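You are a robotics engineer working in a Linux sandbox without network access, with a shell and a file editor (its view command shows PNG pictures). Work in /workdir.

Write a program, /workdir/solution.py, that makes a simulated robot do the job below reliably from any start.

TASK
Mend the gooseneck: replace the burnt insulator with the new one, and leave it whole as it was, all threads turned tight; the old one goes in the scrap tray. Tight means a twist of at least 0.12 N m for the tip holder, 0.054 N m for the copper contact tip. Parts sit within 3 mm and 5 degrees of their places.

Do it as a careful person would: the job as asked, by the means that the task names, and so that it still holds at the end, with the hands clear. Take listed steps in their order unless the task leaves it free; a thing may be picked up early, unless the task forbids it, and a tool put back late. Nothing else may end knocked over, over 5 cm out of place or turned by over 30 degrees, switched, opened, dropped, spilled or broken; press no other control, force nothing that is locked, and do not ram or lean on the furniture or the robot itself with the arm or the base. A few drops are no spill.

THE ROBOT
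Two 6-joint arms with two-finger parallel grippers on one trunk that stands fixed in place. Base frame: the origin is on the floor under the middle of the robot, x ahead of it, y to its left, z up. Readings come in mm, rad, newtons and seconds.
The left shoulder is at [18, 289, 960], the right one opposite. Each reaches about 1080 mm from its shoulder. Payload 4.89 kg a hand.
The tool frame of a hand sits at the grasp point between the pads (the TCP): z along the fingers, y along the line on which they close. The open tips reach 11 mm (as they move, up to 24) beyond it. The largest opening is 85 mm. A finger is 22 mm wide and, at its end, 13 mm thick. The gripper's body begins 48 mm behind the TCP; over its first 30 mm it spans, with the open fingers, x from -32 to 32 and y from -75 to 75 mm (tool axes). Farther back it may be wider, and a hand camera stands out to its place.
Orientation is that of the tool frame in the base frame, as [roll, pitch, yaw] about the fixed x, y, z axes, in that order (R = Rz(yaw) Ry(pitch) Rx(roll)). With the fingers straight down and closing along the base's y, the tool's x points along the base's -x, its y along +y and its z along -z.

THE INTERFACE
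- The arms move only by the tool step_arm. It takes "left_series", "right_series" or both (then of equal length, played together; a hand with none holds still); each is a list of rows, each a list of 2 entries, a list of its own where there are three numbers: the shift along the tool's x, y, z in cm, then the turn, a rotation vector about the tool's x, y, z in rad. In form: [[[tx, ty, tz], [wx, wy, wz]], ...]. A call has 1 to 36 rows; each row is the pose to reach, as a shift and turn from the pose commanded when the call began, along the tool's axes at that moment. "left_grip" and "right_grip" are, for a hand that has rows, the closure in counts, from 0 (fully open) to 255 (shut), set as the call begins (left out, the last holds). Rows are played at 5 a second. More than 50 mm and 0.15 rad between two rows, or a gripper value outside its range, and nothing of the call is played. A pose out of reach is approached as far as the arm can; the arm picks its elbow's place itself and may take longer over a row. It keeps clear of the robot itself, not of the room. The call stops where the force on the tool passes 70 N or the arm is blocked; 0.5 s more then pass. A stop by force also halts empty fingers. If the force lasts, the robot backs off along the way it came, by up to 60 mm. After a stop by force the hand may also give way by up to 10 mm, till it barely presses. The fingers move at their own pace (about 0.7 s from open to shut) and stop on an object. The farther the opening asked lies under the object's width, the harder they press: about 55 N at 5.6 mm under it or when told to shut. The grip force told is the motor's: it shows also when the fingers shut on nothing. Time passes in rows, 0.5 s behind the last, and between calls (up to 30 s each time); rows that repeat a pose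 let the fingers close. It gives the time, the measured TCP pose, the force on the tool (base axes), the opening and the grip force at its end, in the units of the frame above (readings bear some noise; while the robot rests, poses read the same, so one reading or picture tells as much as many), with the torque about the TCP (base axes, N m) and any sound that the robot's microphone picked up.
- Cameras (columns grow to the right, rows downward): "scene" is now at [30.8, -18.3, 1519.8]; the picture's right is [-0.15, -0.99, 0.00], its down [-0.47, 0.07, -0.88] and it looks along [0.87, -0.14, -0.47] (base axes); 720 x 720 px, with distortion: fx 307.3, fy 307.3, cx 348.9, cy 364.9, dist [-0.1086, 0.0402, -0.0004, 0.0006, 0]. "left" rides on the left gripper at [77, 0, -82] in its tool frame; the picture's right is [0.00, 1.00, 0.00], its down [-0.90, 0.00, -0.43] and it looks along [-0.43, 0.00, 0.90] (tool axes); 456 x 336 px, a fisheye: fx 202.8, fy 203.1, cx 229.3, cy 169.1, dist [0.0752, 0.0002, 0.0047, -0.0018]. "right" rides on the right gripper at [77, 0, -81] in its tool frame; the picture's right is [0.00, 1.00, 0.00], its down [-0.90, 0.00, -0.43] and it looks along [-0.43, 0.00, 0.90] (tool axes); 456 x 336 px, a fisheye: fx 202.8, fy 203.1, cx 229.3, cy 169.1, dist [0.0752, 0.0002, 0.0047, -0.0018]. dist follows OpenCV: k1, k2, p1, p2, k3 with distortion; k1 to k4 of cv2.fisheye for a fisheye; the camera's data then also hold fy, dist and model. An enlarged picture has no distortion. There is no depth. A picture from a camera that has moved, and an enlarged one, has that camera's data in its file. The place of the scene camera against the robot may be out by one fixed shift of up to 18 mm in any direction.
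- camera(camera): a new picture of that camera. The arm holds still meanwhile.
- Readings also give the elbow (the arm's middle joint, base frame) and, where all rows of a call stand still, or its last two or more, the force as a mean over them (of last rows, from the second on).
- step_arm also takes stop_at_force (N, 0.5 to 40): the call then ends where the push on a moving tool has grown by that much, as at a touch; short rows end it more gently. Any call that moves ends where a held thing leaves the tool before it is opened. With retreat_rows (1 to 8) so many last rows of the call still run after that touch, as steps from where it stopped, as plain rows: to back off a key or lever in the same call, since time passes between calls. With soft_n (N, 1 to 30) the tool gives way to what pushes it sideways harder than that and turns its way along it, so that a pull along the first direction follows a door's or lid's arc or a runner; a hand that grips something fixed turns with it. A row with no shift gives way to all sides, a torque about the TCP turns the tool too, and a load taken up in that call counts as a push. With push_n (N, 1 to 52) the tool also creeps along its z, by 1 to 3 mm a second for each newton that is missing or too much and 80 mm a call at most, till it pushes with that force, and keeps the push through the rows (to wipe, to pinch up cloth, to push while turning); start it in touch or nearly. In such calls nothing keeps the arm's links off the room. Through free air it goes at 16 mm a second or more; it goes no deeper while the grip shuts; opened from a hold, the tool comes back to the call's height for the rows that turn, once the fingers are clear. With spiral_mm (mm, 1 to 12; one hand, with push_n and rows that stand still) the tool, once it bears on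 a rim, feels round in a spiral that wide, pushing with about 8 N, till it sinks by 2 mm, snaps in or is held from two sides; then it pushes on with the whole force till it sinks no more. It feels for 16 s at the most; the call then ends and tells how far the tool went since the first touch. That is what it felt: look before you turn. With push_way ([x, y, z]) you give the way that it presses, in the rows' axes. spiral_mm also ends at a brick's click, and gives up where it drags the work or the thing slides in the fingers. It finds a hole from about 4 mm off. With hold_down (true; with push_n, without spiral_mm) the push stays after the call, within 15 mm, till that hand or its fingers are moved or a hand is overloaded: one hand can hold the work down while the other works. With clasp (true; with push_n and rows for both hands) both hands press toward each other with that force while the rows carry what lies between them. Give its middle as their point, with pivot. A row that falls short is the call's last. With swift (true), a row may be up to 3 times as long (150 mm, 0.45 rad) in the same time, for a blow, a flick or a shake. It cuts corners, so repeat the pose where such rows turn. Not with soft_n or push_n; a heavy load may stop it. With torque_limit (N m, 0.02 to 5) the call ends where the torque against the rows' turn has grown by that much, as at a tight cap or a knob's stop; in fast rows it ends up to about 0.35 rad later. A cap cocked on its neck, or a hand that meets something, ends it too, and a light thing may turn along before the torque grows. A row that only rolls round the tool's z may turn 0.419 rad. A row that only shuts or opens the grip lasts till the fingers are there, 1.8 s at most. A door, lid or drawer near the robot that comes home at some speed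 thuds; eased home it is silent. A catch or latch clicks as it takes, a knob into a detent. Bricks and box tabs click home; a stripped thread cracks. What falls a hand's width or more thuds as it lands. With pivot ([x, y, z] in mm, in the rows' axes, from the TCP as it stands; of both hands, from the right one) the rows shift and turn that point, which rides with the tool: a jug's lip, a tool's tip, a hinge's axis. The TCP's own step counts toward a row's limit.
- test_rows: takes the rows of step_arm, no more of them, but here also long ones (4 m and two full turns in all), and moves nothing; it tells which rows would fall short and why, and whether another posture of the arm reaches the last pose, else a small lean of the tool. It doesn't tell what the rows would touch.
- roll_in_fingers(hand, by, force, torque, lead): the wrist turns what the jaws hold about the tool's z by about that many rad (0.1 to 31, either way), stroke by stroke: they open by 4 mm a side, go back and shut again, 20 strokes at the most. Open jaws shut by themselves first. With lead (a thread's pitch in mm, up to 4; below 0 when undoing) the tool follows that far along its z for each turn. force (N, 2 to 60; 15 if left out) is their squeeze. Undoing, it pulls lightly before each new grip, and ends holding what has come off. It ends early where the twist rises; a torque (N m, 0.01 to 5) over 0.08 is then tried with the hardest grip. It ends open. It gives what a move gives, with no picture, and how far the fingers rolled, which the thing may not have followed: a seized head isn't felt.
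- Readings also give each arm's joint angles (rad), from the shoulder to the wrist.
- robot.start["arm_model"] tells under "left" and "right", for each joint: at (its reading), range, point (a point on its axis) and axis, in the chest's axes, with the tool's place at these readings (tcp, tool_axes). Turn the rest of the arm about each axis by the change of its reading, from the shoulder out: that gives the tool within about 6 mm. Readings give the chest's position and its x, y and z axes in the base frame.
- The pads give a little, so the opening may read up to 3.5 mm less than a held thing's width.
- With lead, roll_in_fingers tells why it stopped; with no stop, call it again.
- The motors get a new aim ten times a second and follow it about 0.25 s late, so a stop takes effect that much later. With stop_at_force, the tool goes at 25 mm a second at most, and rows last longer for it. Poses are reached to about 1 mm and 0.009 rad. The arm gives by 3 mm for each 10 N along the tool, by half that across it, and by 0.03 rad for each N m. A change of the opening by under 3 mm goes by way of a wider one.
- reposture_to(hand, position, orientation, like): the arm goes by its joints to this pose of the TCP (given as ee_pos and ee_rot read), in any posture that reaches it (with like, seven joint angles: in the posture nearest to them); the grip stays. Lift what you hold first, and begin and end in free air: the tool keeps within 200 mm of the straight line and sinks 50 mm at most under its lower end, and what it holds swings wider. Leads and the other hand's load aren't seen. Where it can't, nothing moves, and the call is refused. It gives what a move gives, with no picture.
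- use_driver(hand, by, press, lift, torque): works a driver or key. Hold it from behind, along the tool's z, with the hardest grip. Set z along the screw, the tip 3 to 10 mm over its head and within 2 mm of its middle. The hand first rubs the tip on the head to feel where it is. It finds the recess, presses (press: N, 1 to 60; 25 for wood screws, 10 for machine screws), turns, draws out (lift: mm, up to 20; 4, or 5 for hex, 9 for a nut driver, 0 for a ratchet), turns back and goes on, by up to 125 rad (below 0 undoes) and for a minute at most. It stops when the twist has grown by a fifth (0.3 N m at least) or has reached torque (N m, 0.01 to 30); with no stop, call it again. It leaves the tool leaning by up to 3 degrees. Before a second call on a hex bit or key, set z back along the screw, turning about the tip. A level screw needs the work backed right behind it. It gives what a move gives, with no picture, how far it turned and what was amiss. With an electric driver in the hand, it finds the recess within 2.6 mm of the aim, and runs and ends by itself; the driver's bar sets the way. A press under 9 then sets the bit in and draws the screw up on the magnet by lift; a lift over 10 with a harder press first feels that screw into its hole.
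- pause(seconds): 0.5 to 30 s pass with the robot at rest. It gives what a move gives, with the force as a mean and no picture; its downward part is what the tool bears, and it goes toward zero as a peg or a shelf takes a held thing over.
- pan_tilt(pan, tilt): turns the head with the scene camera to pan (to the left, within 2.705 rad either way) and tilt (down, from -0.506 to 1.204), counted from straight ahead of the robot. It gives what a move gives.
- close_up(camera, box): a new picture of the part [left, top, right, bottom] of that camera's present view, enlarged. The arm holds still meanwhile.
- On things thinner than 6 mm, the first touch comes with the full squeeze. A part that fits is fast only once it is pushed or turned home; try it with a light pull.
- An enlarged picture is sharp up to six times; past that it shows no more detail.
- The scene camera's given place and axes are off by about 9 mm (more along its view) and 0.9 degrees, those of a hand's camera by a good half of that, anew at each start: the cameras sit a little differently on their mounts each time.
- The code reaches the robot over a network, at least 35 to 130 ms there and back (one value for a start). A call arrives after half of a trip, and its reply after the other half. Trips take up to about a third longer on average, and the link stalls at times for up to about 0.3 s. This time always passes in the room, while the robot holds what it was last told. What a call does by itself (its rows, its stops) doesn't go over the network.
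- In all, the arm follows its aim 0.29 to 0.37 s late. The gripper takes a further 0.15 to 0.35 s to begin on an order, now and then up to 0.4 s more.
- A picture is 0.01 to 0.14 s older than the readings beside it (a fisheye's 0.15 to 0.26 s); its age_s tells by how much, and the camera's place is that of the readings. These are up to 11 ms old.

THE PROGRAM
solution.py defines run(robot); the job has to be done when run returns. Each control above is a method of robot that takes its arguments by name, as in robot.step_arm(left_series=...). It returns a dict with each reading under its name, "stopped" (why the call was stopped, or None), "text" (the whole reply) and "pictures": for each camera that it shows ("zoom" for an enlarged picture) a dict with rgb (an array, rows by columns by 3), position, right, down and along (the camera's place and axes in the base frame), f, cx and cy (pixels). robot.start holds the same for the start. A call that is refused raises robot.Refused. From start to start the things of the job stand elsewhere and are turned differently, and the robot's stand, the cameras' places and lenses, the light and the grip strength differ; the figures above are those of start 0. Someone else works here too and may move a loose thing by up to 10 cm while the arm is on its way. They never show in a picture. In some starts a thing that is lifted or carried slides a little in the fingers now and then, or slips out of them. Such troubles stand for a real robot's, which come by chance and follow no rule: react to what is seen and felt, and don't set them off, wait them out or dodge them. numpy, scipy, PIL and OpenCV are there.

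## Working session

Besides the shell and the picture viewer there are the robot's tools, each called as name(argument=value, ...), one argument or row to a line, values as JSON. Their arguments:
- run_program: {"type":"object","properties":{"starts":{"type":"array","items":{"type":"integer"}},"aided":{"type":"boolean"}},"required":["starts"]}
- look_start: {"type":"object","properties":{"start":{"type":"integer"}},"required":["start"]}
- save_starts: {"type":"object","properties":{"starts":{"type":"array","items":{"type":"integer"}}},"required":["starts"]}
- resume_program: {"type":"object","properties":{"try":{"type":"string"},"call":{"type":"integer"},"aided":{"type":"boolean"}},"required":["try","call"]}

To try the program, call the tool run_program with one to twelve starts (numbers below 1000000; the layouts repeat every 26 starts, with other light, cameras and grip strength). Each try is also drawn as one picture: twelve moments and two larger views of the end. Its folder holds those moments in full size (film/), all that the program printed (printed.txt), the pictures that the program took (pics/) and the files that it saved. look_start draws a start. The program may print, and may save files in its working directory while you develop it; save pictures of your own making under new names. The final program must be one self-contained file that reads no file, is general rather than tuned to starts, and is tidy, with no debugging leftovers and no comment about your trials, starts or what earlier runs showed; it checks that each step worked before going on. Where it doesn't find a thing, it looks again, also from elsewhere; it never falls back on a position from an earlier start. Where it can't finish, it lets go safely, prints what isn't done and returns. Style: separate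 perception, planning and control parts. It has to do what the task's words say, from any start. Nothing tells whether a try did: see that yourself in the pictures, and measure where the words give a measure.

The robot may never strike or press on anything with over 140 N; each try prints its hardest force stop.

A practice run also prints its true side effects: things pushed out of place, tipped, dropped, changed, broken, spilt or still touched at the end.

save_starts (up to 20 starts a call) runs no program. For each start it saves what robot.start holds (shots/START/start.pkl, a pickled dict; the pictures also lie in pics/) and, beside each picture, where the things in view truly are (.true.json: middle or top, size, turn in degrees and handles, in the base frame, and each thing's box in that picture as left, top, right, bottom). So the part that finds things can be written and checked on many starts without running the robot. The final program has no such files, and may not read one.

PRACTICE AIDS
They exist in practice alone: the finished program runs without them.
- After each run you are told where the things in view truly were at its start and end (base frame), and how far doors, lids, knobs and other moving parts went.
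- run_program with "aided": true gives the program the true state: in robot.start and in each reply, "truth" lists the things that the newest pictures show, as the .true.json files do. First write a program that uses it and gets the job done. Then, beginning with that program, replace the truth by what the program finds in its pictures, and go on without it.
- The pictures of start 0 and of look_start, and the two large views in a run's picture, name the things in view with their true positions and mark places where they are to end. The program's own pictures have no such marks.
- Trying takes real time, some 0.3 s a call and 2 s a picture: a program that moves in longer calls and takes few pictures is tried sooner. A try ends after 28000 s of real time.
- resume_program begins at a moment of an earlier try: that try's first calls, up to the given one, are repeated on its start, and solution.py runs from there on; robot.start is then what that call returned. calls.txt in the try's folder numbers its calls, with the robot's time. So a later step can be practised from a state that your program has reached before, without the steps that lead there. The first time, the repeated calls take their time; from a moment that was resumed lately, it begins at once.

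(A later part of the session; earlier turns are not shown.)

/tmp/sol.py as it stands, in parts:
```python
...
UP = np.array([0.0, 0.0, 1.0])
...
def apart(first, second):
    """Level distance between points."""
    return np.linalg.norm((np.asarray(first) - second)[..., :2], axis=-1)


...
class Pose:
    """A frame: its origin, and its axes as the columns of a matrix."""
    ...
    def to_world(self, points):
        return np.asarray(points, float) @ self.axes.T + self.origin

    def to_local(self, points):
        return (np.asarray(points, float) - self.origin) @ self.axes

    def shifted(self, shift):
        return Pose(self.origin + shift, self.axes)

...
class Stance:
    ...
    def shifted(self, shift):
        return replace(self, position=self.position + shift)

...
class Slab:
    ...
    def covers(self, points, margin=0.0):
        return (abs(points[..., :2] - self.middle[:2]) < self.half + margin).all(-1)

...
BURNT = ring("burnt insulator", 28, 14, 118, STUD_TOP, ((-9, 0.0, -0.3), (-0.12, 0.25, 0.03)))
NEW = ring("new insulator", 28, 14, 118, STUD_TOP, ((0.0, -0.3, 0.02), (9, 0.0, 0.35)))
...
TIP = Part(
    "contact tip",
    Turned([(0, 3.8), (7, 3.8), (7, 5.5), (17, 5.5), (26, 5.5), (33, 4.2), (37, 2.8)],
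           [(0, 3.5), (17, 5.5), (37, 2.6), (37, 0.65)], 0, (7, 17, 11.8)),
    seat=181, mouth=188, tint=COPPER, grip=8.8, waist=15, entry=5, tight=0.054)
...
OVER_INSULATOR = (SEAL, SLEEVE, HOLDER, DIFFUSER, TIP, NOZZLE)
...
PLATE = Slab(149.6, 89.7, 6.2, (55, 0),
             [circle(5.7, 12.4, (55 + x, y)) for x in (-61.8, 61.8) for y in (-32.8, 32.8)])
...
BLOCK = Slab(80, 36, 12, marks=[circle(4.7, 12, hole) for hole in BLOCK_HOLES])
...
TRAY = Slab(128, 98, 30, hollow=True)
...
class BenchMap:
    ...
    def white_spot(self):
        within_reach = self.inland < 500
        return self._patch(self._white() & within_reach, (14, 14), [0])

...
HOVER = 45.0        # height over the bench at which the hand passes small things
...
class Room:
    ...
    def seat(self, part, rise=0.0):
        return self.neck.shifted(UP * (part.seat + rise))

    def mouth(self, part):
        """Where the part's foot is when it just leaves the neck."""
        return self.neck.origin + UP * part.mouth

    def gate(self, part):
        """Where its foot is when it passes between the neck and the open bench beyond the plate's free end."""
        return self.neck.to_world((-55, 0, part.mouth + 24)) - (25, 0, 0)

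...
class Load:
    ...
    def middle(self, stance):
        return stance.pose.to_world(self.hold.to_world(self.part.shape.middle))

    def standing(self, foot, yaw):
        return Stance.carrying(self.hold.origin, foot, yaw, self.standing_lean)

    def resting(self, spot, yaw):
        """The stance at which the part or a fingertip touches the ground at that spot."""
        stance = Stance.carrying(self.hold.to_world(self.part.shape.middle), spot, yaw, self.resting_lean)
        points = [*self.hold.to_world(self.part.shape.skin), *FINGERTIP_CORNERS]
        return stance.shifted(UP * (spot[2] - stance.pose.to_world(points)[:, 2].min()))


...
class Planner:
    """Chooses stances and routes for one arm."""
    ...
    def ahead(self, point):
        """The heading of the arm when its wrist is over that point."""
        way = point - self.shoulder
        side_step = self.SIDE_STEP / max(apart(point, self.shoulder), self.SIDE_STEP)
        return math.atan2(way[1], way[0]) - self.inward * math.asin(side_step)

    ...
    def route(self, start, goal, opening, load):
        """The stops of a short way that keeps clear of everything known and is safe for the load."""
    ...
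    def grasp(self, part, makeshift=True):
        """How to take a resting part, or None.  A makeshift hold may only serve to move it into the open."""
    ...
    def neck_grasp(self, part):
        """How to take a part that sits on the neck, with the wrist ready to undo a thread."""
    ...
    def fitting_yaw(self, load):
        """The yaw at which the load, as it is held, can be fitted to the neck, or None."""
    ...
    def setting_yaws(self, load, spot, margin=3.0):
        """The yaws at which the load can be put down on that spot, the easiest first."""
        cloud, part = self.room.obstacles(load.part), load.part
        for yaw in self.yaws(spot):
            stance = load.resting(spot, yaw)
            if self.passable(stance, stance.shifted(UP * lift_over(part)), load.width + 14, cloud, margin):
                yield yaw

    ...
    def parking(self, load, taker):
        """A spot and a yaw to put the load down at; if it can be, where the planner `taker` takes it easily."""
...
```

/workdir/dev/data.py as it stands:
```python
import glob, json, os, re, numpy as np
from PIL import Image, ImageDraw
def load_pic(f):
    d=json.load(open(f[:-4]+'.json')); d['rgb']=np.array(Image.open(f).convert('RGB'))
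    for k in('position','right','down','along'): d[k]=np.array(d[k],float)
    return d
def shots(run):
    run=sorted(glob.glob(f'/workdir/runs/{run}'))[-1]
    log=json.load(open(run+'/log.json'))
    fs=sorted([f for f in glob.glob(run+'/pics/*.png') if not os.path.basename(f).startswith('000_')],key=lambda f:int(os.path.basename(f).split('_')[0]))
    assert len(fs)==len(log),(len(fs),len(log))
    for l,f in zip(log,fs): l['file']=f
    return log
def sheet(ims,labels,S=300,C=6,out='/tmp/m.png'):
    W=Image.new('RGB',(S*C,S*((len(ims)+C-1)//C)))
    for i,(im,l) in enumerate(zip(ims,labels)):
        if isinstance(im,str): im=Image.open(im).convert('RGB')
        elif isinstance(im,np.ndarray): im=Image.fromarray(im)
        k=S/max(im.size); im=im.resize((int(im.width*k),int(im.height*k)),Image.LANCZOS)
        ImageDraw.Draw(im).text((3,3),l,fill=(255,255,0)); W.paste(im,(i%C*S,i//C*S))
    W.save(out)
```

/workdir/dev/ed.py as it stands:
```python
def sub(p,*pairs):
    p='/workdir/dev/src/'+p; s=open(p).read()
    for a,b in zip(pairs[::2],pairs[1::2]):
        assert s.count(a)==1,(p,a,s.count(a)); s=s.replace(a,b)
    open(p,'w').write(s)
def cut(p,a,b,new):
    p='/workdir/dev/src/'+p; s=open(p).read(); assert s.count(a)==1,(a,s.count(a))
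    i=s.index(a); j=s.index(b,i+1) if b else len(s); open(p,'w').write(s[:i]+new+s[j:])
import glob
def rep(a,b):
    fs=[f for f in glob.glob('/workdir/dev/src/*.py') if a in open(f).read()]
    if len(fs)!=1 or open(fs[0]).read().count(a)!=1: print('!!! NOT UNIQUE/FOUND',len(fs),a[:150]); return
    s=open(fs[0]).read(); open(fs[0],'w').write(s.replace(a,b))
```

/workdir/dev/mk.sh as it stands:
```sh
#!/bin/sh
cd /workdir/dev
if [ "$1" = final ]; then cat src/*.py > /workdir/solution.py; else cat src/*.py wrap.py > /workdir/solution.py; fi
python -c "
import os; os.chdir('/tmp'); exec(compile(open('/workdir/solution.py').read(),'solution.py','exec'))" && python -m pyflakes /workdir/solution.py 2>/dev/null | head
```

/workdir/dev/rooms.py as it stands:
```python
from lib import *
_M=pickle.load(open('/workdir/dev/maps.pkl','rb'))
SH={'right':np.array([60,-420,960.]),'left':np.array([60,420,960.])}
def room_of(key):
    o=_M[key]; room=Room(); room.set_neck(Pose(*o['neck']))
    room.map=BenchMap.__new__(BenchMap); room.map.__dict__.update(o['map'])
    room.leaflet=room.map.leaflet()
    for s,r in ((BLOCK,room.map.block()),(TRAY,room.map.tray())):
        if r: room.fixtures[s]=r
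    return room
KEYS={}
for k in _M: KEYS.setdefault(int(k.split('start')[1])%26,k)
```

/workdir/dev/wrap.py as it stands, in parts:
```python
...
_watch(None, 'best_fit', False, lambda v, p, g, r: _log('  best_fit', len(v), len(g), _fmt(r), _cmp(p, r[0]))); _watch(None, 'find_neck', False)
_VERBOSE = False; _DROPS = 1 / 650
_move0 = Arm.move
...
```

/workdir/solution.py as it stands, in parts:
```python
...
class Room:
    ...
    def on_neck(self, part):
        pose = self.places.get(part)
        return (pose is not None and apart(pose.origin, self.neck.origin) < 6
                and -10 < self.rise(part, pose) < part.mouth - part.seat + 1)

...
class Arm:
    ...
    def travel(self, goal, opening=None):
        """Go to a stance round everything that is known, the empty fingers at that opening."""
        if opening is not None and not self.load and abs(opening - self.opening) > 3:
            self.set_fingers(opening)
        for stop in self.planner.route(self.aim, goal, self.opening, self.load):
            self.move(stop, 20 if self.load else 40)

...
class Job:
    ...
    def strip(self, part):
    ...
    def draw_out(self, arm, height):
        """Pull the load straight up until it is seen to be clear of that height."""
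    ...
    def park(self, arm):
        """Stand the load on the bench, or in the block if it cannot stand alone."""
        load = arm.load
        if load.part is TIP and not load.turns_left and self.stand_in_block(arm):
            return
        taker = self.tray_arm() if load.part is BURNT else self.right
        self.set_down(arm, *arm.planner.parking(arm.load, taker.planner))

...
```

```bash
cd /workdir/dev; cp -r src src_037; cat > strips.py <<'E'
from rooms import *
import sys
def over(r,pts):
    P=np.concatenate([np.linspace(a,b,int(np.linalg.norm(b-a))+2) for a,b in zip(pts,pts[1:])])
    loc=r.neck.to_local(P); bolts=np.array([(55+x,y,0) for x in(-61.8,61.8) for y in(-32.8,32.8)])
    return int(PLATE.covers(loc,12).sum()), int((cdist(loc[:,:2],bolts[:,:2]).min(1)<18).sum()), len(P)
def simulate(lay):
    r=room_of(KEYS[lay]); P=Planner(r,SH['right']); L=Planner(r,SH['left'])
    w=r.map.white_spot(); r.places[NEW]=Pose(w.origin if w else r.neck.origin+(0,200,0)); S=[];F=[];spots={}
    for part in (*OVER_INSULATOR[::-1],BURNT):
        g=P.neck_grasp(part); load=g.load; yaw0=g.stance.yaw if not part.tight else P.ahead(r.neck.origin)+2.5
        if part is TIP:
            spot=r.fixtures[BLOCK].to_world((22,0,5)); yaw=next(P.setting_yaws(load,spot,-1.5))
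        else:
            taker=P if part is not BURNT else min((P,L),key=lambda p:apart(r.fixtures[TRAY].origin,p.shoulder))
            spot,yaw=P.parking(load,taker)
        start=load.standing(r.mouth(part)+10*UP,yaw0); r.places[part]=Pose(spot); spots[part.name.split()[-1][:3] if part is not BURNT else 'bur']=tuple(int(x) for x in (spot-r.neck.origin)[:2])
        way=P.route(start,load.resting(spot,yaw).shifted(UP*HOVER),part.width,load)
        S.append(over(r,[load.middle(s) for s in (start,*way)]))
    for part in (NEW,*OVER_INSULATOR):
        g=P.grasp(part); yaw=g and P.fitting_yaw(g.load)
        if yaw is None: F.append(None); r.places[part]=r.seat(part); continue
        goal=g.load.standing(r.gate(part),yaw)
        way=P.route(g.hover,goal,part.width,g.load); way+=P.route(goal,g.load.standing(r.mouth(part)+10*UP,yaw),part.width,g.load)
        F.append(over(r,[g.load.middle(s) for s in (g.hover,*way)])); r.places[part]=r.seat(part)
    return r,S,F,spots
tot=np.zeros(3)
for lay in [int(a) for a in sys.argv[1:]]:
    r,S,F,spots=simulate(lay); print(lay,r.neck.origin.round()[:2],round(r.neck.yaw,2),spots); print('    S',S); print('    F',F,flush=True); tot+=np.sum([x for x in S+F if x],0)
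print(tot)
E
time (python strips.py $(seq 0 12) > /tmp/a0.txt & python strips.py $(seq 13 25) > /tmp/a1.txt; wait); cat /tmp/a0.txt /tmp/a1.txt
```

```text
0 [ 890. -140.] -1.57 {'noz': (-64, 252), 'tip': (25, -214), 'dif': (-40, 108), 'hol': (-88, 72), 'sle': (-100, 132), 'rin': (-112, 12), 'bur': (-88, -144)}
    S [(33, 0, 394), (107, 0, 380), (52, 0, 279), (73, 20, 237), (60, 0, 285), (81, 40, 236), (132, 0, 288)]
    F [(37, 0, 313), (37, 0, 239), (37, 0, 245), (37, 0, 230), (37, 0, 246), (37, 0, 534), (37, 0, 332)]
1 [ 790. -190.] -1.57 {'noz': (-64, 252), 'tip': (21, -214), 'dif': (-40, 108), 'hol': (-88, 72), 'sle': (32, 228), 'rin': (-100, 132), 'bur': (20, 120)}
    S [(33, 0, 393), (44, 0, 591), (35, 0, 296), (51, 0, 246), (34, 0, 337), (34, 0, 385), (34, 0, 309)]
    F [(37, 0, 245), (37, 0, 245), (37, 0, 313), (37, 0, 230), (37, 0, 246), (37, 0, 531), (37, 0, 332)]
2 [790. -40.] -1.57 {'noz': (-64, 252), 'tip': (25, -257), 'dif': (-40, 108), 'hol': (-88, 72), 'sle': (-100, 132), 'rin': (-112, 12), 'bur': (20, 120)}
    S [(33, 0, 394), (44, 0, 571), (35, 0, 296), (51, 0, 246), (51, 0, 309), (51, 0, 265), (51, 0, 241)]
    F [(36, 0, 581), (36, 0, 238), (36, 0, 244), (36, 0, 227), (36, 0, 245), (36, 0, 556), (36, 0, 331)]
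3 [ 890. -140.] -1.57 {'noz': (-64, 252), 'tip': (21, -257), 'dif': (-40, 108), 'hol': (-88, 72), 'sle': (-100, 132), 'rin': (-124, 24), 'bur': (-112, -36)}
    S [(33, 0, 394), (73, 28, 533), (53, 0, 279), (74, 21, 237), (60, 0, 285), (79, 36, 242), (79, 36, 244)]
    F [(36, 0, 342), (36, 0, 242), (36, 0, 244), (36, 0, 229), (36, 0, 245), (36, 0, 622), (36, 0, 331)]
4 [790. -90.] -1.57 {'noz': (-64, 252), 'tip': (25, -257), 'dif': (-40, 108), 'hol': (-88, 72), 'sle': (-100, 132), 'rin': (-112, 12), 'bur': (20, 120)}
    S [(33, 0, 394), (107, 0, 404), (35, 0, 296), (74, 21, 237), (60, 0, 285), (81, 40, 236), (34, 0, 309)]
    F [(36, 0, 213), (36, 0, 238), (36, 0, 244), (36, 0, 227), (36, 0, 245), (36, 0, 556), (36, 0, 331)]
5 [ 840. -140.] -1.57 {'noz': (-64, 252), 'tip': (25, -214), 'dif': (-40, 108), 'hol': (-88, 72), 'sle': (-100, 132), 'rin': (-112, 12), 'bur': (20, 120)}
    S [(33, 0, 394), (44, 0, 549), (35, 0, 296), (51, 0, 246), (51, 0, 309), (51, 0, 265), (51, 0, 241)]
    F [(37, 0, 562), (37, 0, 239), (37, 0, 245), (37, 0, 228), (37, 0, 246), (37, 0, 535), (37, 0, 332)]
6 [ 890. -191.] -1.57 {'noz': (-64, 252), 'tip': (25, -214), 'dif': (-40, 108), 'hol': (-88, 72), 'sle': (-100, 132), 'rin': (-16, 168), 'bur': (-112, 336)}
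    S [(33, 0, 393), (44, 0, 594), (35, 0, 296), (51, 0, 246), (51, 0, 309), (51, 0, 250), (51, 0, 516)]
    F [(37, 0, 261), (37, 0, 256), (37, 0, 245), (37, 0, 230), (37, 0, 246), (37, 0, 535), (37, 0, 332)]
7 [ 840. -140.] -1.57 {'noz': (-64, 252), 'tip': (25, -257), 'dif': (-40, 108), 'hol': (-88, 72), 'sle': (-100, 132), 'rin': (-112, 12), 'bur': (20, 120)}
    S [(33, 0, 394), (44, 0, 620), (35, 0, 296), (51, 0, 246), (51, 0, 309), (51, 0, 265), (51, 0, 241)]
    F [(37, 0, 406), (37, 0, 239), (37, 0, 245), (37, 0, 228), (37, 0, 246), (37, 0, 556), (37, 0, 332)]
8 [ 790. -140.] -1.57 {'noz': (-64, 252), 'tip': (25, -257), 'dif': (-40, 108), 'hol': (-88, 72), 'sle': (-100, 132), 'rin': (-112, 12), 'bur': (20, 120)}
    S [(33, 0, 394), (44, 0, 615), (35, 0, 296), (51, 0, 246), (34, 0, 385), (51, 0, 265), (34, 0, 309)]
    F [(37, 0, 300), (37, 0, 239), (37, 0, 245), (37, 0, 228), (37, 0, 246), (37, 0, 556), (37, 0, 332)]
9 [790. -40.] -1.57 {'noz': (-28, 276), 'tip': (25, -257), 'dif': (-88, 192), 'hol': (-112, 24), 'sle': (-112, -36), 'rin': (-100, -95), 'bur': (-88, -156)}
    S [(33, 0, 399), (44, 0, 571), (51, 0, 301), (51, 0, 265), (51, 0, 303), (102, 0, 259), (51, 0, 467)]
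    F [(37, 0, 636), (37, 0, 331), (58, 0, 256), (37, 0, 245), (37, 0, 291), (37, 0, 557), (37, 0, 347)]
13 [840. -40.] -1.57 {'noz': (-64, 252), 'tip': (25, -214), 'dif': (-40, 108), 'hol': (-88, 72), 'sle': (-100, 132), 'rin': (-112, 12), 'bur': (-112, -48)}
    S [(57, 0, 360), (107, 0, 380), (53, 0, 279), (51, 0, 246), (60, 0, 285), (81, 40, 236), (86, 0, 244)]
    F [(37, 0, 328), (37, 0, 239), (37, 0, 245), (37, 0, 228), (37, 0, 246), (37, 0, 535), (37, 0, 332)]
14 [ 790. -140.] -1.57 {'noz': (-64, 252), 'tip': (25, -257), 'dif': (-64, 120), 'hol': (-100, 60), 'sle': (-112, 168), 'rin': (-112, -12), 'bur': (-16, 156)}
    S [(51, 0, 357), (44, 0, 713), (50, 0, 332), (34, 0, 347), (34, 0, 345), (34, 0, 386), (34, 0, 311)]
    F [(37, 0, 210), (37, 0, 375), (37, 0, 327), (37, 0, 234), (37, 0, 249), (37, 0, 557), (37, 0, 332)]
15 [790. -91.] -1.58 {'noz': (-64, 252), 'tip': (21, -257), 'dif': (-40, 108), 'hol': (-88, 72), 'sle': (-100, 132), 'rin': (-112, 12), 'bur': (20, 120)}
    S [(33, 0, 394), (44, 0, 568), (35, 0, 296), (51, 0, 246), (34, 0, 385), (51, 0, 271), (34, 0, 309)]
    F [(63, 0, 321), (36, 0, 238), (36, 0, 244), (36, 0, 228), (36, 0, 245), (36, 0, 553), (36, 0, 331)]
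16 [790. -40.] -1.57 {'noz': (-64, 252), 'tip': (25, -257), 'dif': (-40, 108), 'hol': (-88, 72), 'sle': (-100, 132), 'rin': (-112, 12), 'bur': (20, 120)}
    S [(33, 0, 394), (44, 0, 571), (35, 0, 296), (51, 0, 246), (51, 0, 309), (51, 0, 265), (51, 0, 241)]
    F [(63, 0, 293), (36, 0, 238), (36, 0, 244), (36, 0, 227), (36, 0, 245), (36, 0, 556), (36, 0, 331)]
17 [840. -41.] -1.57 {'noz': (-76, 264), 'tip': (25, -257), 'dif': (-40, 108), 'hol': (-88, 72), 'sle': (-100, 132), 'rin': (-112, 12), 'bur': (-52, 168)}
    S [(33, 0, 404), (178, 0, 329), (53, 0, 279), (51, 0, 246), (51, 0, 258), (51, 0, 270), (51, 0, 257)]
    F [(36, 0, 370), (36, 0, 238), (36, 0, 244), (36, 0, 227), (36, 0, 245), (36, 0, 556), (36, 0, 362)]
18 [ 840. -190.] -1.57 {'noz': (-64, 252), 'tip': (25, -257), 'dif': (-40, 108), 'hol': (-88, 72), 'sle': (-100, 132), 'rin': (-16, 168), 'bur': (-112, 12)}
    S [(33, 0, 393), (44, 0, 617), (35, 0, 296), (51, 0, 246), (34, 0, 385), (34, 0, 313), (51, 0, 271)]
    F [(36, 0, 379), (36, 0, 255), (36, 0, 244), (36, 0, 229), (36, 0, 245), (36, 0, 651), (36, 0, 331)]
19 [ 890. -191.] -1.57 {'noz': (-64, 252), 'tip': (25, -214), 'dif': (-40, 108), 'hol': (-88, 72), 'sle': (-100, 132), 'rin': (-124, 24), 'bur': (-124, 336)}
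    S [(33, 0, 393), (44, 0, 595), (35, 0, 296), (51, 0, 246), (51, 0, 309), (51, 0, 259), (51, 0, 516)]
    F [(37, 0, 693), (37, 0, 243), (37, 0, 245), (37, 0, 230), (37, 0, 246), (37, 0, 535), (37, 0, 332)]Traceback (most recent call last):
  File "/workdir/dev/strips.py", line 29, in <module>
    r,S,F,spots=simulate(lay); print(lay,r.neck.origin.round()[:2],round(r.neck.yaw,2),spots); print('    S',S); print('    F',F,flush=True); tot+=np.sum([x for x in S+F if x],0)
                ~~~~~~~~^^^^^
  File "/workdir/dev/strips.py", line 8, in simulate
    r=room_of(KEYS[lay]); P=Planner(r,SH['right']); L=Planner(r,SH['left'])
              ~~~~^^^^^
KeyError: 20
Traceback (most recent call last):
  File "/workdir/dev/strips.py", line 29, in <module>
    r,S,F,spots=simulate(lay); print(lay,r.neck.origin.round()[:2],round(r.neck.yaw,2),spots); print('    S',S); print('    F',F,flush=True); tot+=np.sum([x for x in S+F if x],0)
                ~~~~~~~~^^^^^
  File "/workdir/dev/strips.py", line 8, in simulate
    r=room_of(KEYS[lay]); P=Planner(r,SH['right']); L=Planner(r,SH['left'])
              ~~~~^^^^^
KeyError: 10

real	6m36.778s
user	10m21.432s
sys	0m5.614s
```

```bash
cd /workdir/dev; python - <<'E'
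from ed import rep
rep("""        self.draw_out(self.right, self.room.mouth(part)[2])
        self.park(self.right)

    def fit""","""        self.draw_out(arm, room.mouth(part)[2])
        arm.travel(arm.load.standing(room.gate(part), arm.aim.yaw))
        self.park(arm)

    def fit""")
rep("""    def strip(self, part):
        if not self.room.on_neck(part):
""","""    def strip(self, part):
        room, arm = self.room, self.right
        if not room.on_neck(part):
""")
rep("possible &= (behind < 5) | (abs(along) > 230)","possible &= (behind < -part.width / 5) | (abs(along) > 230)")
rep("""        gaps = [(np.linalg.norm(outside, axis=2) - padding).min(initial=30), (lowest[1:] - padding[1:]).min() - bench,
                cdist(cloud[cloud[:, 2] > underside - 30], arm).min(initial=999) - self.ARM_RADIUS, underside - bench]
""","""        from_arm = cdist(cloud[cloud[:, 2] > underside - 40], arm).min(initial=999) - self.ARM_RADIUS
        gaps = [(np.linalg.norm(outside, axis=2) - padding).min(initial=30), (lowest[1:] - padding[1:]).min() - bench,
                from_arm - 8, underside - bench]
""")
E
sed -i 's/_DROPS = 1 \/ 650/_DROPS = 0/' wrap.py; ./mk.sh; grep -n "_DROPS =" ../solution.py; awk 'length>120' src/*.py
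```

```text
2068:_VERBOSE = False; _DROPS = 0
```

run_program(
  starts=[500,501,502,503,504,505,506,507,508,509,510,511],
)

```text
start 500: the program ran to its end; ended at 1132 s after 655 calls; force stops 0; side effects: none; picture: runs/038_start500/film.png
truly, at the start (base frame, mm): new insulator middle [791.0, -217.0, 747.0], turned 117.0 degrees; long nozzle middle [890.0, -190.0, 916.0], turned -90.0 degrees; burnt insulator middle [890.0, -190.0, 865.0], turned -90.0 degrees; neck scrap top [890.0, 160.0, 744.0], turned -90.0 degrees
truly, at the end (base frame, mm): new insulator middle [890.0, -190.0, 865.0], turned 115.0 degrees; long nozzle middle [891.0, -190.0, 916.0], turned -91.0 degrees; burnt insulator middle [890.0, 160.0, 751.0], turned -64.0 degrees; neck scrap top [890.0, 160.0, 744.0], turned -90.0 degrees
The tip holder took a twist of 0.28 N m; it needs 0.12 N m.
The contact tip took a twist of 0.23 N m; it needs 0.054 N m.
Done: the neck is whole and tight, and the burnt insulator is in the scrap tray.

start 501: the program ran to its end; ended at 1172 s after 690 calls; force stops 0; side effects: none; picture: runs/038_start501/film.png
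truly, at the start (base frame, mm): new insulator middle [735.0, -316.0, 747.0], turned 139.0 degrees; long nozzle middle [840.0, -140.0, 916.0], turned -90.0 degrees; burnt insulator middle [840.0, -140.0, 865.0], turned -90.0 degrees; neck scrap top [840.0, 210.0, 744.0], turned -90.0 degrees
truly, at the end (base frame, mm): new insulator middle [840.0, -140.0, 865.0], turned 150.0 degrees; long nozzle middle [841.0, -140.0, 916.0], turned -96.0 degrees; burnt insulator middle [837.0, 206.0, 751.0], turned -70.0 degrees; neck scrap top [840.0, 210.0, 744.0], turned -90.0 degrees
The tip holder took a twist of 0.30 N m; it needs 0.12 N m.
The contact tip took a twist of 0.23 N m; it needs 0.054 N m.
Done: the neck is whole and tight, and the burnt insulator is in the scrap tray.

start 502: the program ran to its end; ended at 1237 s after 688 calls; force stops 0; side effects: none; picture: runs/038_start502/film.png
truly, at the start (base frame, mm): new insulator middle [632.0, -195.0, 747.0], turned 7.0 degrees; long nozzle middle [790.0, -140.0, 916.0], turned -90.0 degrees; burnt insulator middle [790.0, -140.0, 865.0], turned -90.0 degrees; neck scrap top [790.0, 210.0, 744.0], turned -90.0 degrees
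truly, at the end (base frame, mm): new insulator middle [790.0, -140.0, 865.0], turned 7.0 degrees; long nozzle middle [790.0, -140.0, 916.0], turned -91.0 degrees; burnt insulator middle [789.0, 210.0, 751.0], turned -70.0 degrees; neck scrap top [790.0, 210.0, 744.0], turned -90.0 degrees
The tip holder took a twist of 0.29 N m; it needs 0.12 N m.
The contact tip took a twist of 0.23 N m; it needs 0.054 N m.
Done: the neck is whole and tight, and the burnt insulator is in the scrap tray.

start 503: the program ran to its end; ended at 1267 s after 688 calls; force stops 0; side effects: none; picture: runs/038_start503/film.png
truly, at the start (base frame, mm): new insulator middle [800.0, -356.0, 747.0], turned -107.0 degrees; long nozzle middle [790.0, -40.0, 916.0], turned -90.0 degrees; burnt insulator middle [790.0, -40.0, 865.0], turned -90.0 degrees; neck scrap top [769.0, 58.0, 744.0], turned -164.0 degrees
truly, at the end (base frame, mm): new insulator middle [790.0, -40.0, 865.0], turned -88.0 degrees; long nozzle middle [791.0, -40.0, 916.0], turned -85.0 degrees; burnt insulator middle [771.0, 57.0, 751.0], turned -128.0 degrees; neck scrap top [769.0, 58.0, 744.0], turned -164.0 degrees
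The tip holder took a twist of 0.27 N m; it needs 0.12 N m.
The contact tip took a twist of 0.22 N m; it needs 0.054 N m.
Done: the neck is whole and tight, and the burnt insulator is in the scrap tray.

start 504: the program ran to its end; ended at 1506 s after 786 calls; force stops 0; side effects: none; picture: runs/038_start504/film.png
truly, at the start (base frame, mm): new insulator middle [887.0, -143.0, 747.0], turned -80.0 degrees; long nozzle middle [840.0, -190.0, 916.0], turned -90.0 degrees; burnt insulator middle [840.0, -190.0, 865.0], turned -90.0 degrees; neck scrap top [840.0, 160.0, 744.0], turned -90.0 degrees
truly, at the end (base frame, mm): new insulator middle [840.0, -190.0, 865.0], turned 49.0 degrees; long nozzle middle [841.0, -190.0, 916.0], turned -100.0 degrees; burnt insulator middle [839.0, 158.0, 751.0], turned -65.0 degrees; neck scrap top [840.0, 160.0, 744.0], turned -90.0 degrees
While trying to take off the tip holder: it slipped out of the fingers.
While trying to fit the green ring: the hand met something on its way down.
The tip holder took a twist of 0.26 N m; it needs 0.12 N m.
The contact tip took a twist of 0.24 N m; it needs 0.054 N m.
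Done: the neck is whole and tight, and the burnt insulator is in the scrap tray.

start 505: the program ran to its end; ended at 1178 s after 669 calls; force stops 0; side effects: none; picture: runs/038_start505/film.png
truly, at the start (base frame, mm): new insulator middle [788.0, -367.0, 747.0], turned -147.0 degrees; long nozzle middle [840.0, -190.0, 916.0], turned -90.0 degrees; burnt insulator middle [840.0, -190.0, 865.0], turned -90.0 degrees; neck scrap top [840.0, 160.0, 744.0], turned -90.0 degrees
truly, at the end (base frame, mm): new insulator middle [840.0, -190.0, 865.0], turned -121.0 degrees; long nozzle middle [841.0, -190.0, 916.0], turned -92.0 degrees; burnt insulator middle [841.0, 157.0, 751.0], turned -69.0 degrees; neck scrap top [840.0, 160.0, 744.0], turned -90.0 degrees
The tip holder took a twist of 0.28 N m; it needs 0.12 N m.
The contact tip took a twist of 0.22 N m; it needs 0.054 N m.
Done: the neck is whole and tight, and the burnt insulator is in the scrap tray.

start 506: the program ran to its end; ended at 1200 s after 676 calls; force stops 0; side effects: none; picture: runs/038_start506/film.png
truly, at the start (base frame, mm): new insulator middle [871.0, -141.0, 747.0], turned 149.0 degrees; long nozzle middle [790.0, -90.0, 916.0], turned -90.0 degrees; burnt insulator middle [790.0, -90.0, 865.0], turned -90.0 degrees; neck scrap top [790.0, 260.0, 744.0], turned -90.0 degrees
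truly, at the end (base frame, mm): new insulator middle [790.0, -90.0, 865.0], turned -14.0 degrees; long nozzle middle [790.0, -90.0, 916.0], turned -91.0 degrees; burnt insulator middle [790.0, 258.0, 751.0], turned -68.0 degrees; neck scrap top [790.0, 260.0, 744.0], turned -90.0 degrees
The tip holder took a twist of 0.29 N m; it needs 0.12 N m.
The contact tip took a twist of 0.19 N m; it needs 0.054 N m.
Done: the neck is whole and tight, and the burnt insulator is in the scrap tray.

start 507: the program ran to its end; ended at 1272 s after 684 calls; force stops 0; side effects: none; picture: runs/038_start507/film.png
truly, at the start (base frame, mm): new insulator middle [856.0, 21.0, 747.0], turned -76.0 degrees; long nozzle middle [840.0, -40.0, 916.0], turned -90.0 degrees; burnt insulator middle [840.0, -40.0, 865.0], turned -90.0 degrees; neck scrap top [840.0, 310.0, 744.0], turned -90.0 degrees
truly, at the end (base frame, mm): new insulator middle [840.0, -41.0, 865.0], turned 8.0 degrees; long nozzle middle [840.0, -40.0, 916.0], turned -90.0 degrees; burnt insulator middle [840.0, 311.0, 751.0], turned -62.0 degrees; neck scrap top [840.0, 310.0, 744.0], turned -90.0 degrees
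The tip holder took a twist of 0.27 N m; it needs 0.12 N m.
The contact tip took a twist of 0.22 N m; it needs 0.054 N m.
Done: the neck is whole and tight, and the burnt insulator is in the scrap tray.

start 508: the program ran to its end; ended at 1166 s after 657 calls; force stops 0; side effects: none; picture: runs/038_start508/film.png
truly, at the start (base frame, mm): new insulator middle [773.0, -101.0, 747.0], turned -100.0 degrees; long nozzle middle [790.0, -140.0, 916.0], turned -90.0 degrees; burnt insulator middle [790.0, -140.0, 865.0], turned -90.0 degrees; neck scrap top [790.0, 210.0, 744.0], turned -90.0 degrees
truly, at the end (base frame, mm): new insulator middle [790.0, -141.0, 865.0], turned -2.0 degrees; long nozzle middle [791.0, -140.0, 916.0], turned -91.0 degrees; burnt insulator middle [791.0, 209.0, 751.0], turned -68.0 degrees; neck scrap top [790.0, 210.0, 744.0], turned -90.0 degrees
The tip holder took a twist of 0.29 N m; it needs 0.12 N m.
The contact tip took a twist of 0.16 N m; it needs 0.054 N m.
Done: the neck is whole and tight, and the burnt insulator is in the scrap tray.

start 509: the program ran to its end; ended at 1193 s after 675 calls; force stops 0; side effects: none; picture: runs/038_start509/film.png
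truly, at the start (base frame, mm): new insulator middle [639.0, -199.0, 747.0], turned -20.0 degrees; long nozzle middle [790.0, -90.0, 916.0], turned -90.0 degrees; burnt insulator middle [790.0, -90.0, 865.0], turned -90.0 degrees; neck scrap top [790.0, 260.0, 744.0], turned -90.0 degrees
truly, at the end (base frame, mm): new insulator middle [790.0, -90.0, 865.0], turned -18.0 degrees; long nozzle middle [790.0, -90.0, 916.0], turned -92.0 degrees; burnt insulator middle [790.0, 256.0, 751.0], turned -68.0 degrees; neck scrap top [790.0, 260.0, 744.0], turned -90.0 degrees
The tip holder took a twist of 0.26 N m; it needs 0.12 N m.
The contact tip took a twist of 0.17 N m; it needs 0.054 N m.
Done: the neck is whole and tight, and the burnt insulator is in the scrap tray.

start 510: the program ran to its end; ended at 1196 s after 681 calls; force stops 0; side effects: none; picture: runs/038_start510/film.png
truly, at the start (base frame, mm): new insulator middle [657.0, -121.0, 747.0], turned -121.0 degrees; long nozzle middle [790.0, -40.0, 916.0], turned -90.0 degrees; burnt insulator middle [790.0, -40.0, 865.0], turned -90.0 degrees; neck scrap top [790.0, 310.0, 744.0], turned -90.0 degrees
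truly, at the end (base frame, mm): new insulator middle [790.0, -40.0, 865.0], turned -121.0 degrees; long nozzle middle [790.0, -40.0, 916.0], turned -90.0 degrees; burnt insulator middle [790.0, 308.0, 751.0], turned -68.0 degrees; neck scrap top [790.0, 310.0, 744.0], turned -90.0 degrees
The tip holder took a twist of 0.28 N m; it needs 0.12 N m.
The contact tip took a twist of 0.21 N m; it needs 0.054 N m.
Done: the neck is whole and tight, and the burnt insulator is in the scrap tray.

start 511: the program ran to its end; ended at 1253 s after 700 calls; force stops 0; side effects: none; picture: runs/038_start511/film.png
truly, at the start (base frame, mm): new insulator middle [749.0, -178.0, 747.0], turned 179.0 degrees; long nozzle middle [840.0, -40.0, 916.0], turned -90.0 degrees; burnt insulator middle [840.0, -40.0, 865.0], turned -90.0 degrees; neck scrap top [840.0, 310.0, 744.0], turned -90.0 degrees
truly, at the end (base frame, mm): new insulator middle [840.0, -40.0, 865.0], turned -175.0 degrees; long nozzle middle [841.0, -40.0, 916.0], turned -90.0 degrees; burnt insulator middle [841.0, 307.0, 751.0], turned -81.0 degrees; neck scrap top [840.0, 310.0, 744.0], turned -90.0 degrees
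The tip holder took a twist of 0.31 N m; it needs 0.12 N m.
The contact tip took a twist of 0.23 N m; it needs 0.054 N m.
Done: the neck is whole and tight, and the burnt insulator is in the scrap tray.
```

```bash
cd /workdir/dev; cat t8.py; python t8.py 038; grep -n -B8 -A14 "TROUBLE the hand met" ../runs/038_start504/log.txt | cut -c1-220; grep -h "SOUND" ../runs/038_*/log.txt | cut -c14- | sed 's/^ *//' | sort | uniq -c
```

```text
import glob, os,sys
sys.path.insert(0,'/workdir/dev')
from data import *
ims=[];lab=[]
for d in sorted(glob.glob(f'/workdir/runs/{sys.argv[1]}_*')):
    fs=sorted(glob.glob(d+'/pics/*zoom.png'),key=lambda f:int(os.path.basename(f).split('_')[0]))
    J=[json.load(open(f[:-4]+'.json')) for f in fs]
    # the last pictures taken high over the neck
    high=[k for k,j in enumerate(J) if j['position'][2]>1010]
    last=high[-1]; k=last
    while k-1 in high: k-=1
    prev=max(h for h in high if h<k)
    ims+=[fs[prev],fs[last],fs[-1]]; lab+=[d[-3:]+' '+os.path.basename(f)[:3] for f in ims[-3:]]
sheet(ims,lab,S=200,C=9)
147-[ 340  702.7]  > slide_down right 904.337 46.5
148-[ 341  725.0]  = slide_down  -> True over=-0.9 xy=[ 0.1 -0.1] 
149-[ 345  730.5]  = see_on_neck new insulator -> True (P(839.7,-190.2,856.9 y-1.57 t0) 0.616)  
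150-[ 345  730.5] > fit green ring
151-[ 345  730.5]  > fetch right green ring method
152-[ 345  730.5]   > pick_up right green ring
153-[ 350  738.3]    = see right green ring 10 -> P(739.9,-57.8,739.9 y-1.39 t0) fit=0.88  
154-[ 352  742.5]    stop: stopped in row 8 (right hand): the force on the tool changed by as much as was asked; the commanded pose now lies on the row's line, as far along as t at [738.7, -59.2, 762.5] F [0.0, 0.0, 0.9]
155:[ 352  742.5]    TROUBLE the hand met something on its way down | descend S(739.9,-57.8,765.5 y0.31 l0.00) S(738.7,-59.2,762.5 y0.31 l-0.00) open 40.3 0.0 F [0.0, 0.0, 0.9]
156-[ 352  742.5] > free_hands 
157-[ 354  746.0] > search green ring
158-[ 358  751.0]    best_fit 1 4 (P(739.8,-57.6,739.8 y-0.00 t0) 0.813) 
159-[ 365  763.3]    best_fit 2 71 (P(740.1,-57.7,739.0 y-0.00 t0) 0.778) 
160-[ 365  763.3]  = weakest_side Turned P(740.1,-57.7,739.0 y-0.00 t0) -> 0.776  
161-[ 365  763.3]  = weakest_side Turned P(740.1,-57.7,739.0 y-0.00 t0) -> 0.681  
162-[ 365  763.3]  = _confirm right green ring P(739.8,-57.6,739.8 y-0.00 t0) -> (P(740.1,-57.7,739.0 y-0.00 t0) 0.778)  cpu8
163-[ 365  763.3] = search  -> None P(740.1,-57.7,739.0 y-0.00 t0)  cpu11
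164-[ 365  763.3] > fit green ring
165-[ 365  763.3]  > fetch right green ring method
166-[ 365  763.3]   > pick_up right green ring
167-[ 369  776.3]    = see right green ring 10 -> P(740.2,-57.7,739.0 y-0.00 t0) fit=0.85  
168-[ 373  781.5]    = see right green ring 4 -> P(740.2,-57.6,739.0 y-0.00 t0) fit=0.89  
169-[ 374  784.0]    = take_hold L(green ring P(-0.0,-0.0,26.3 y-2.30 t180) sq=True) -> None open=20.0 gf=41.9 at P(740.2,-57.9,765.8 y-2.30 t180) 
     12 SOUND heard: pop
     12 SOUND heard: snap
      1 SOUND heard: thud
```

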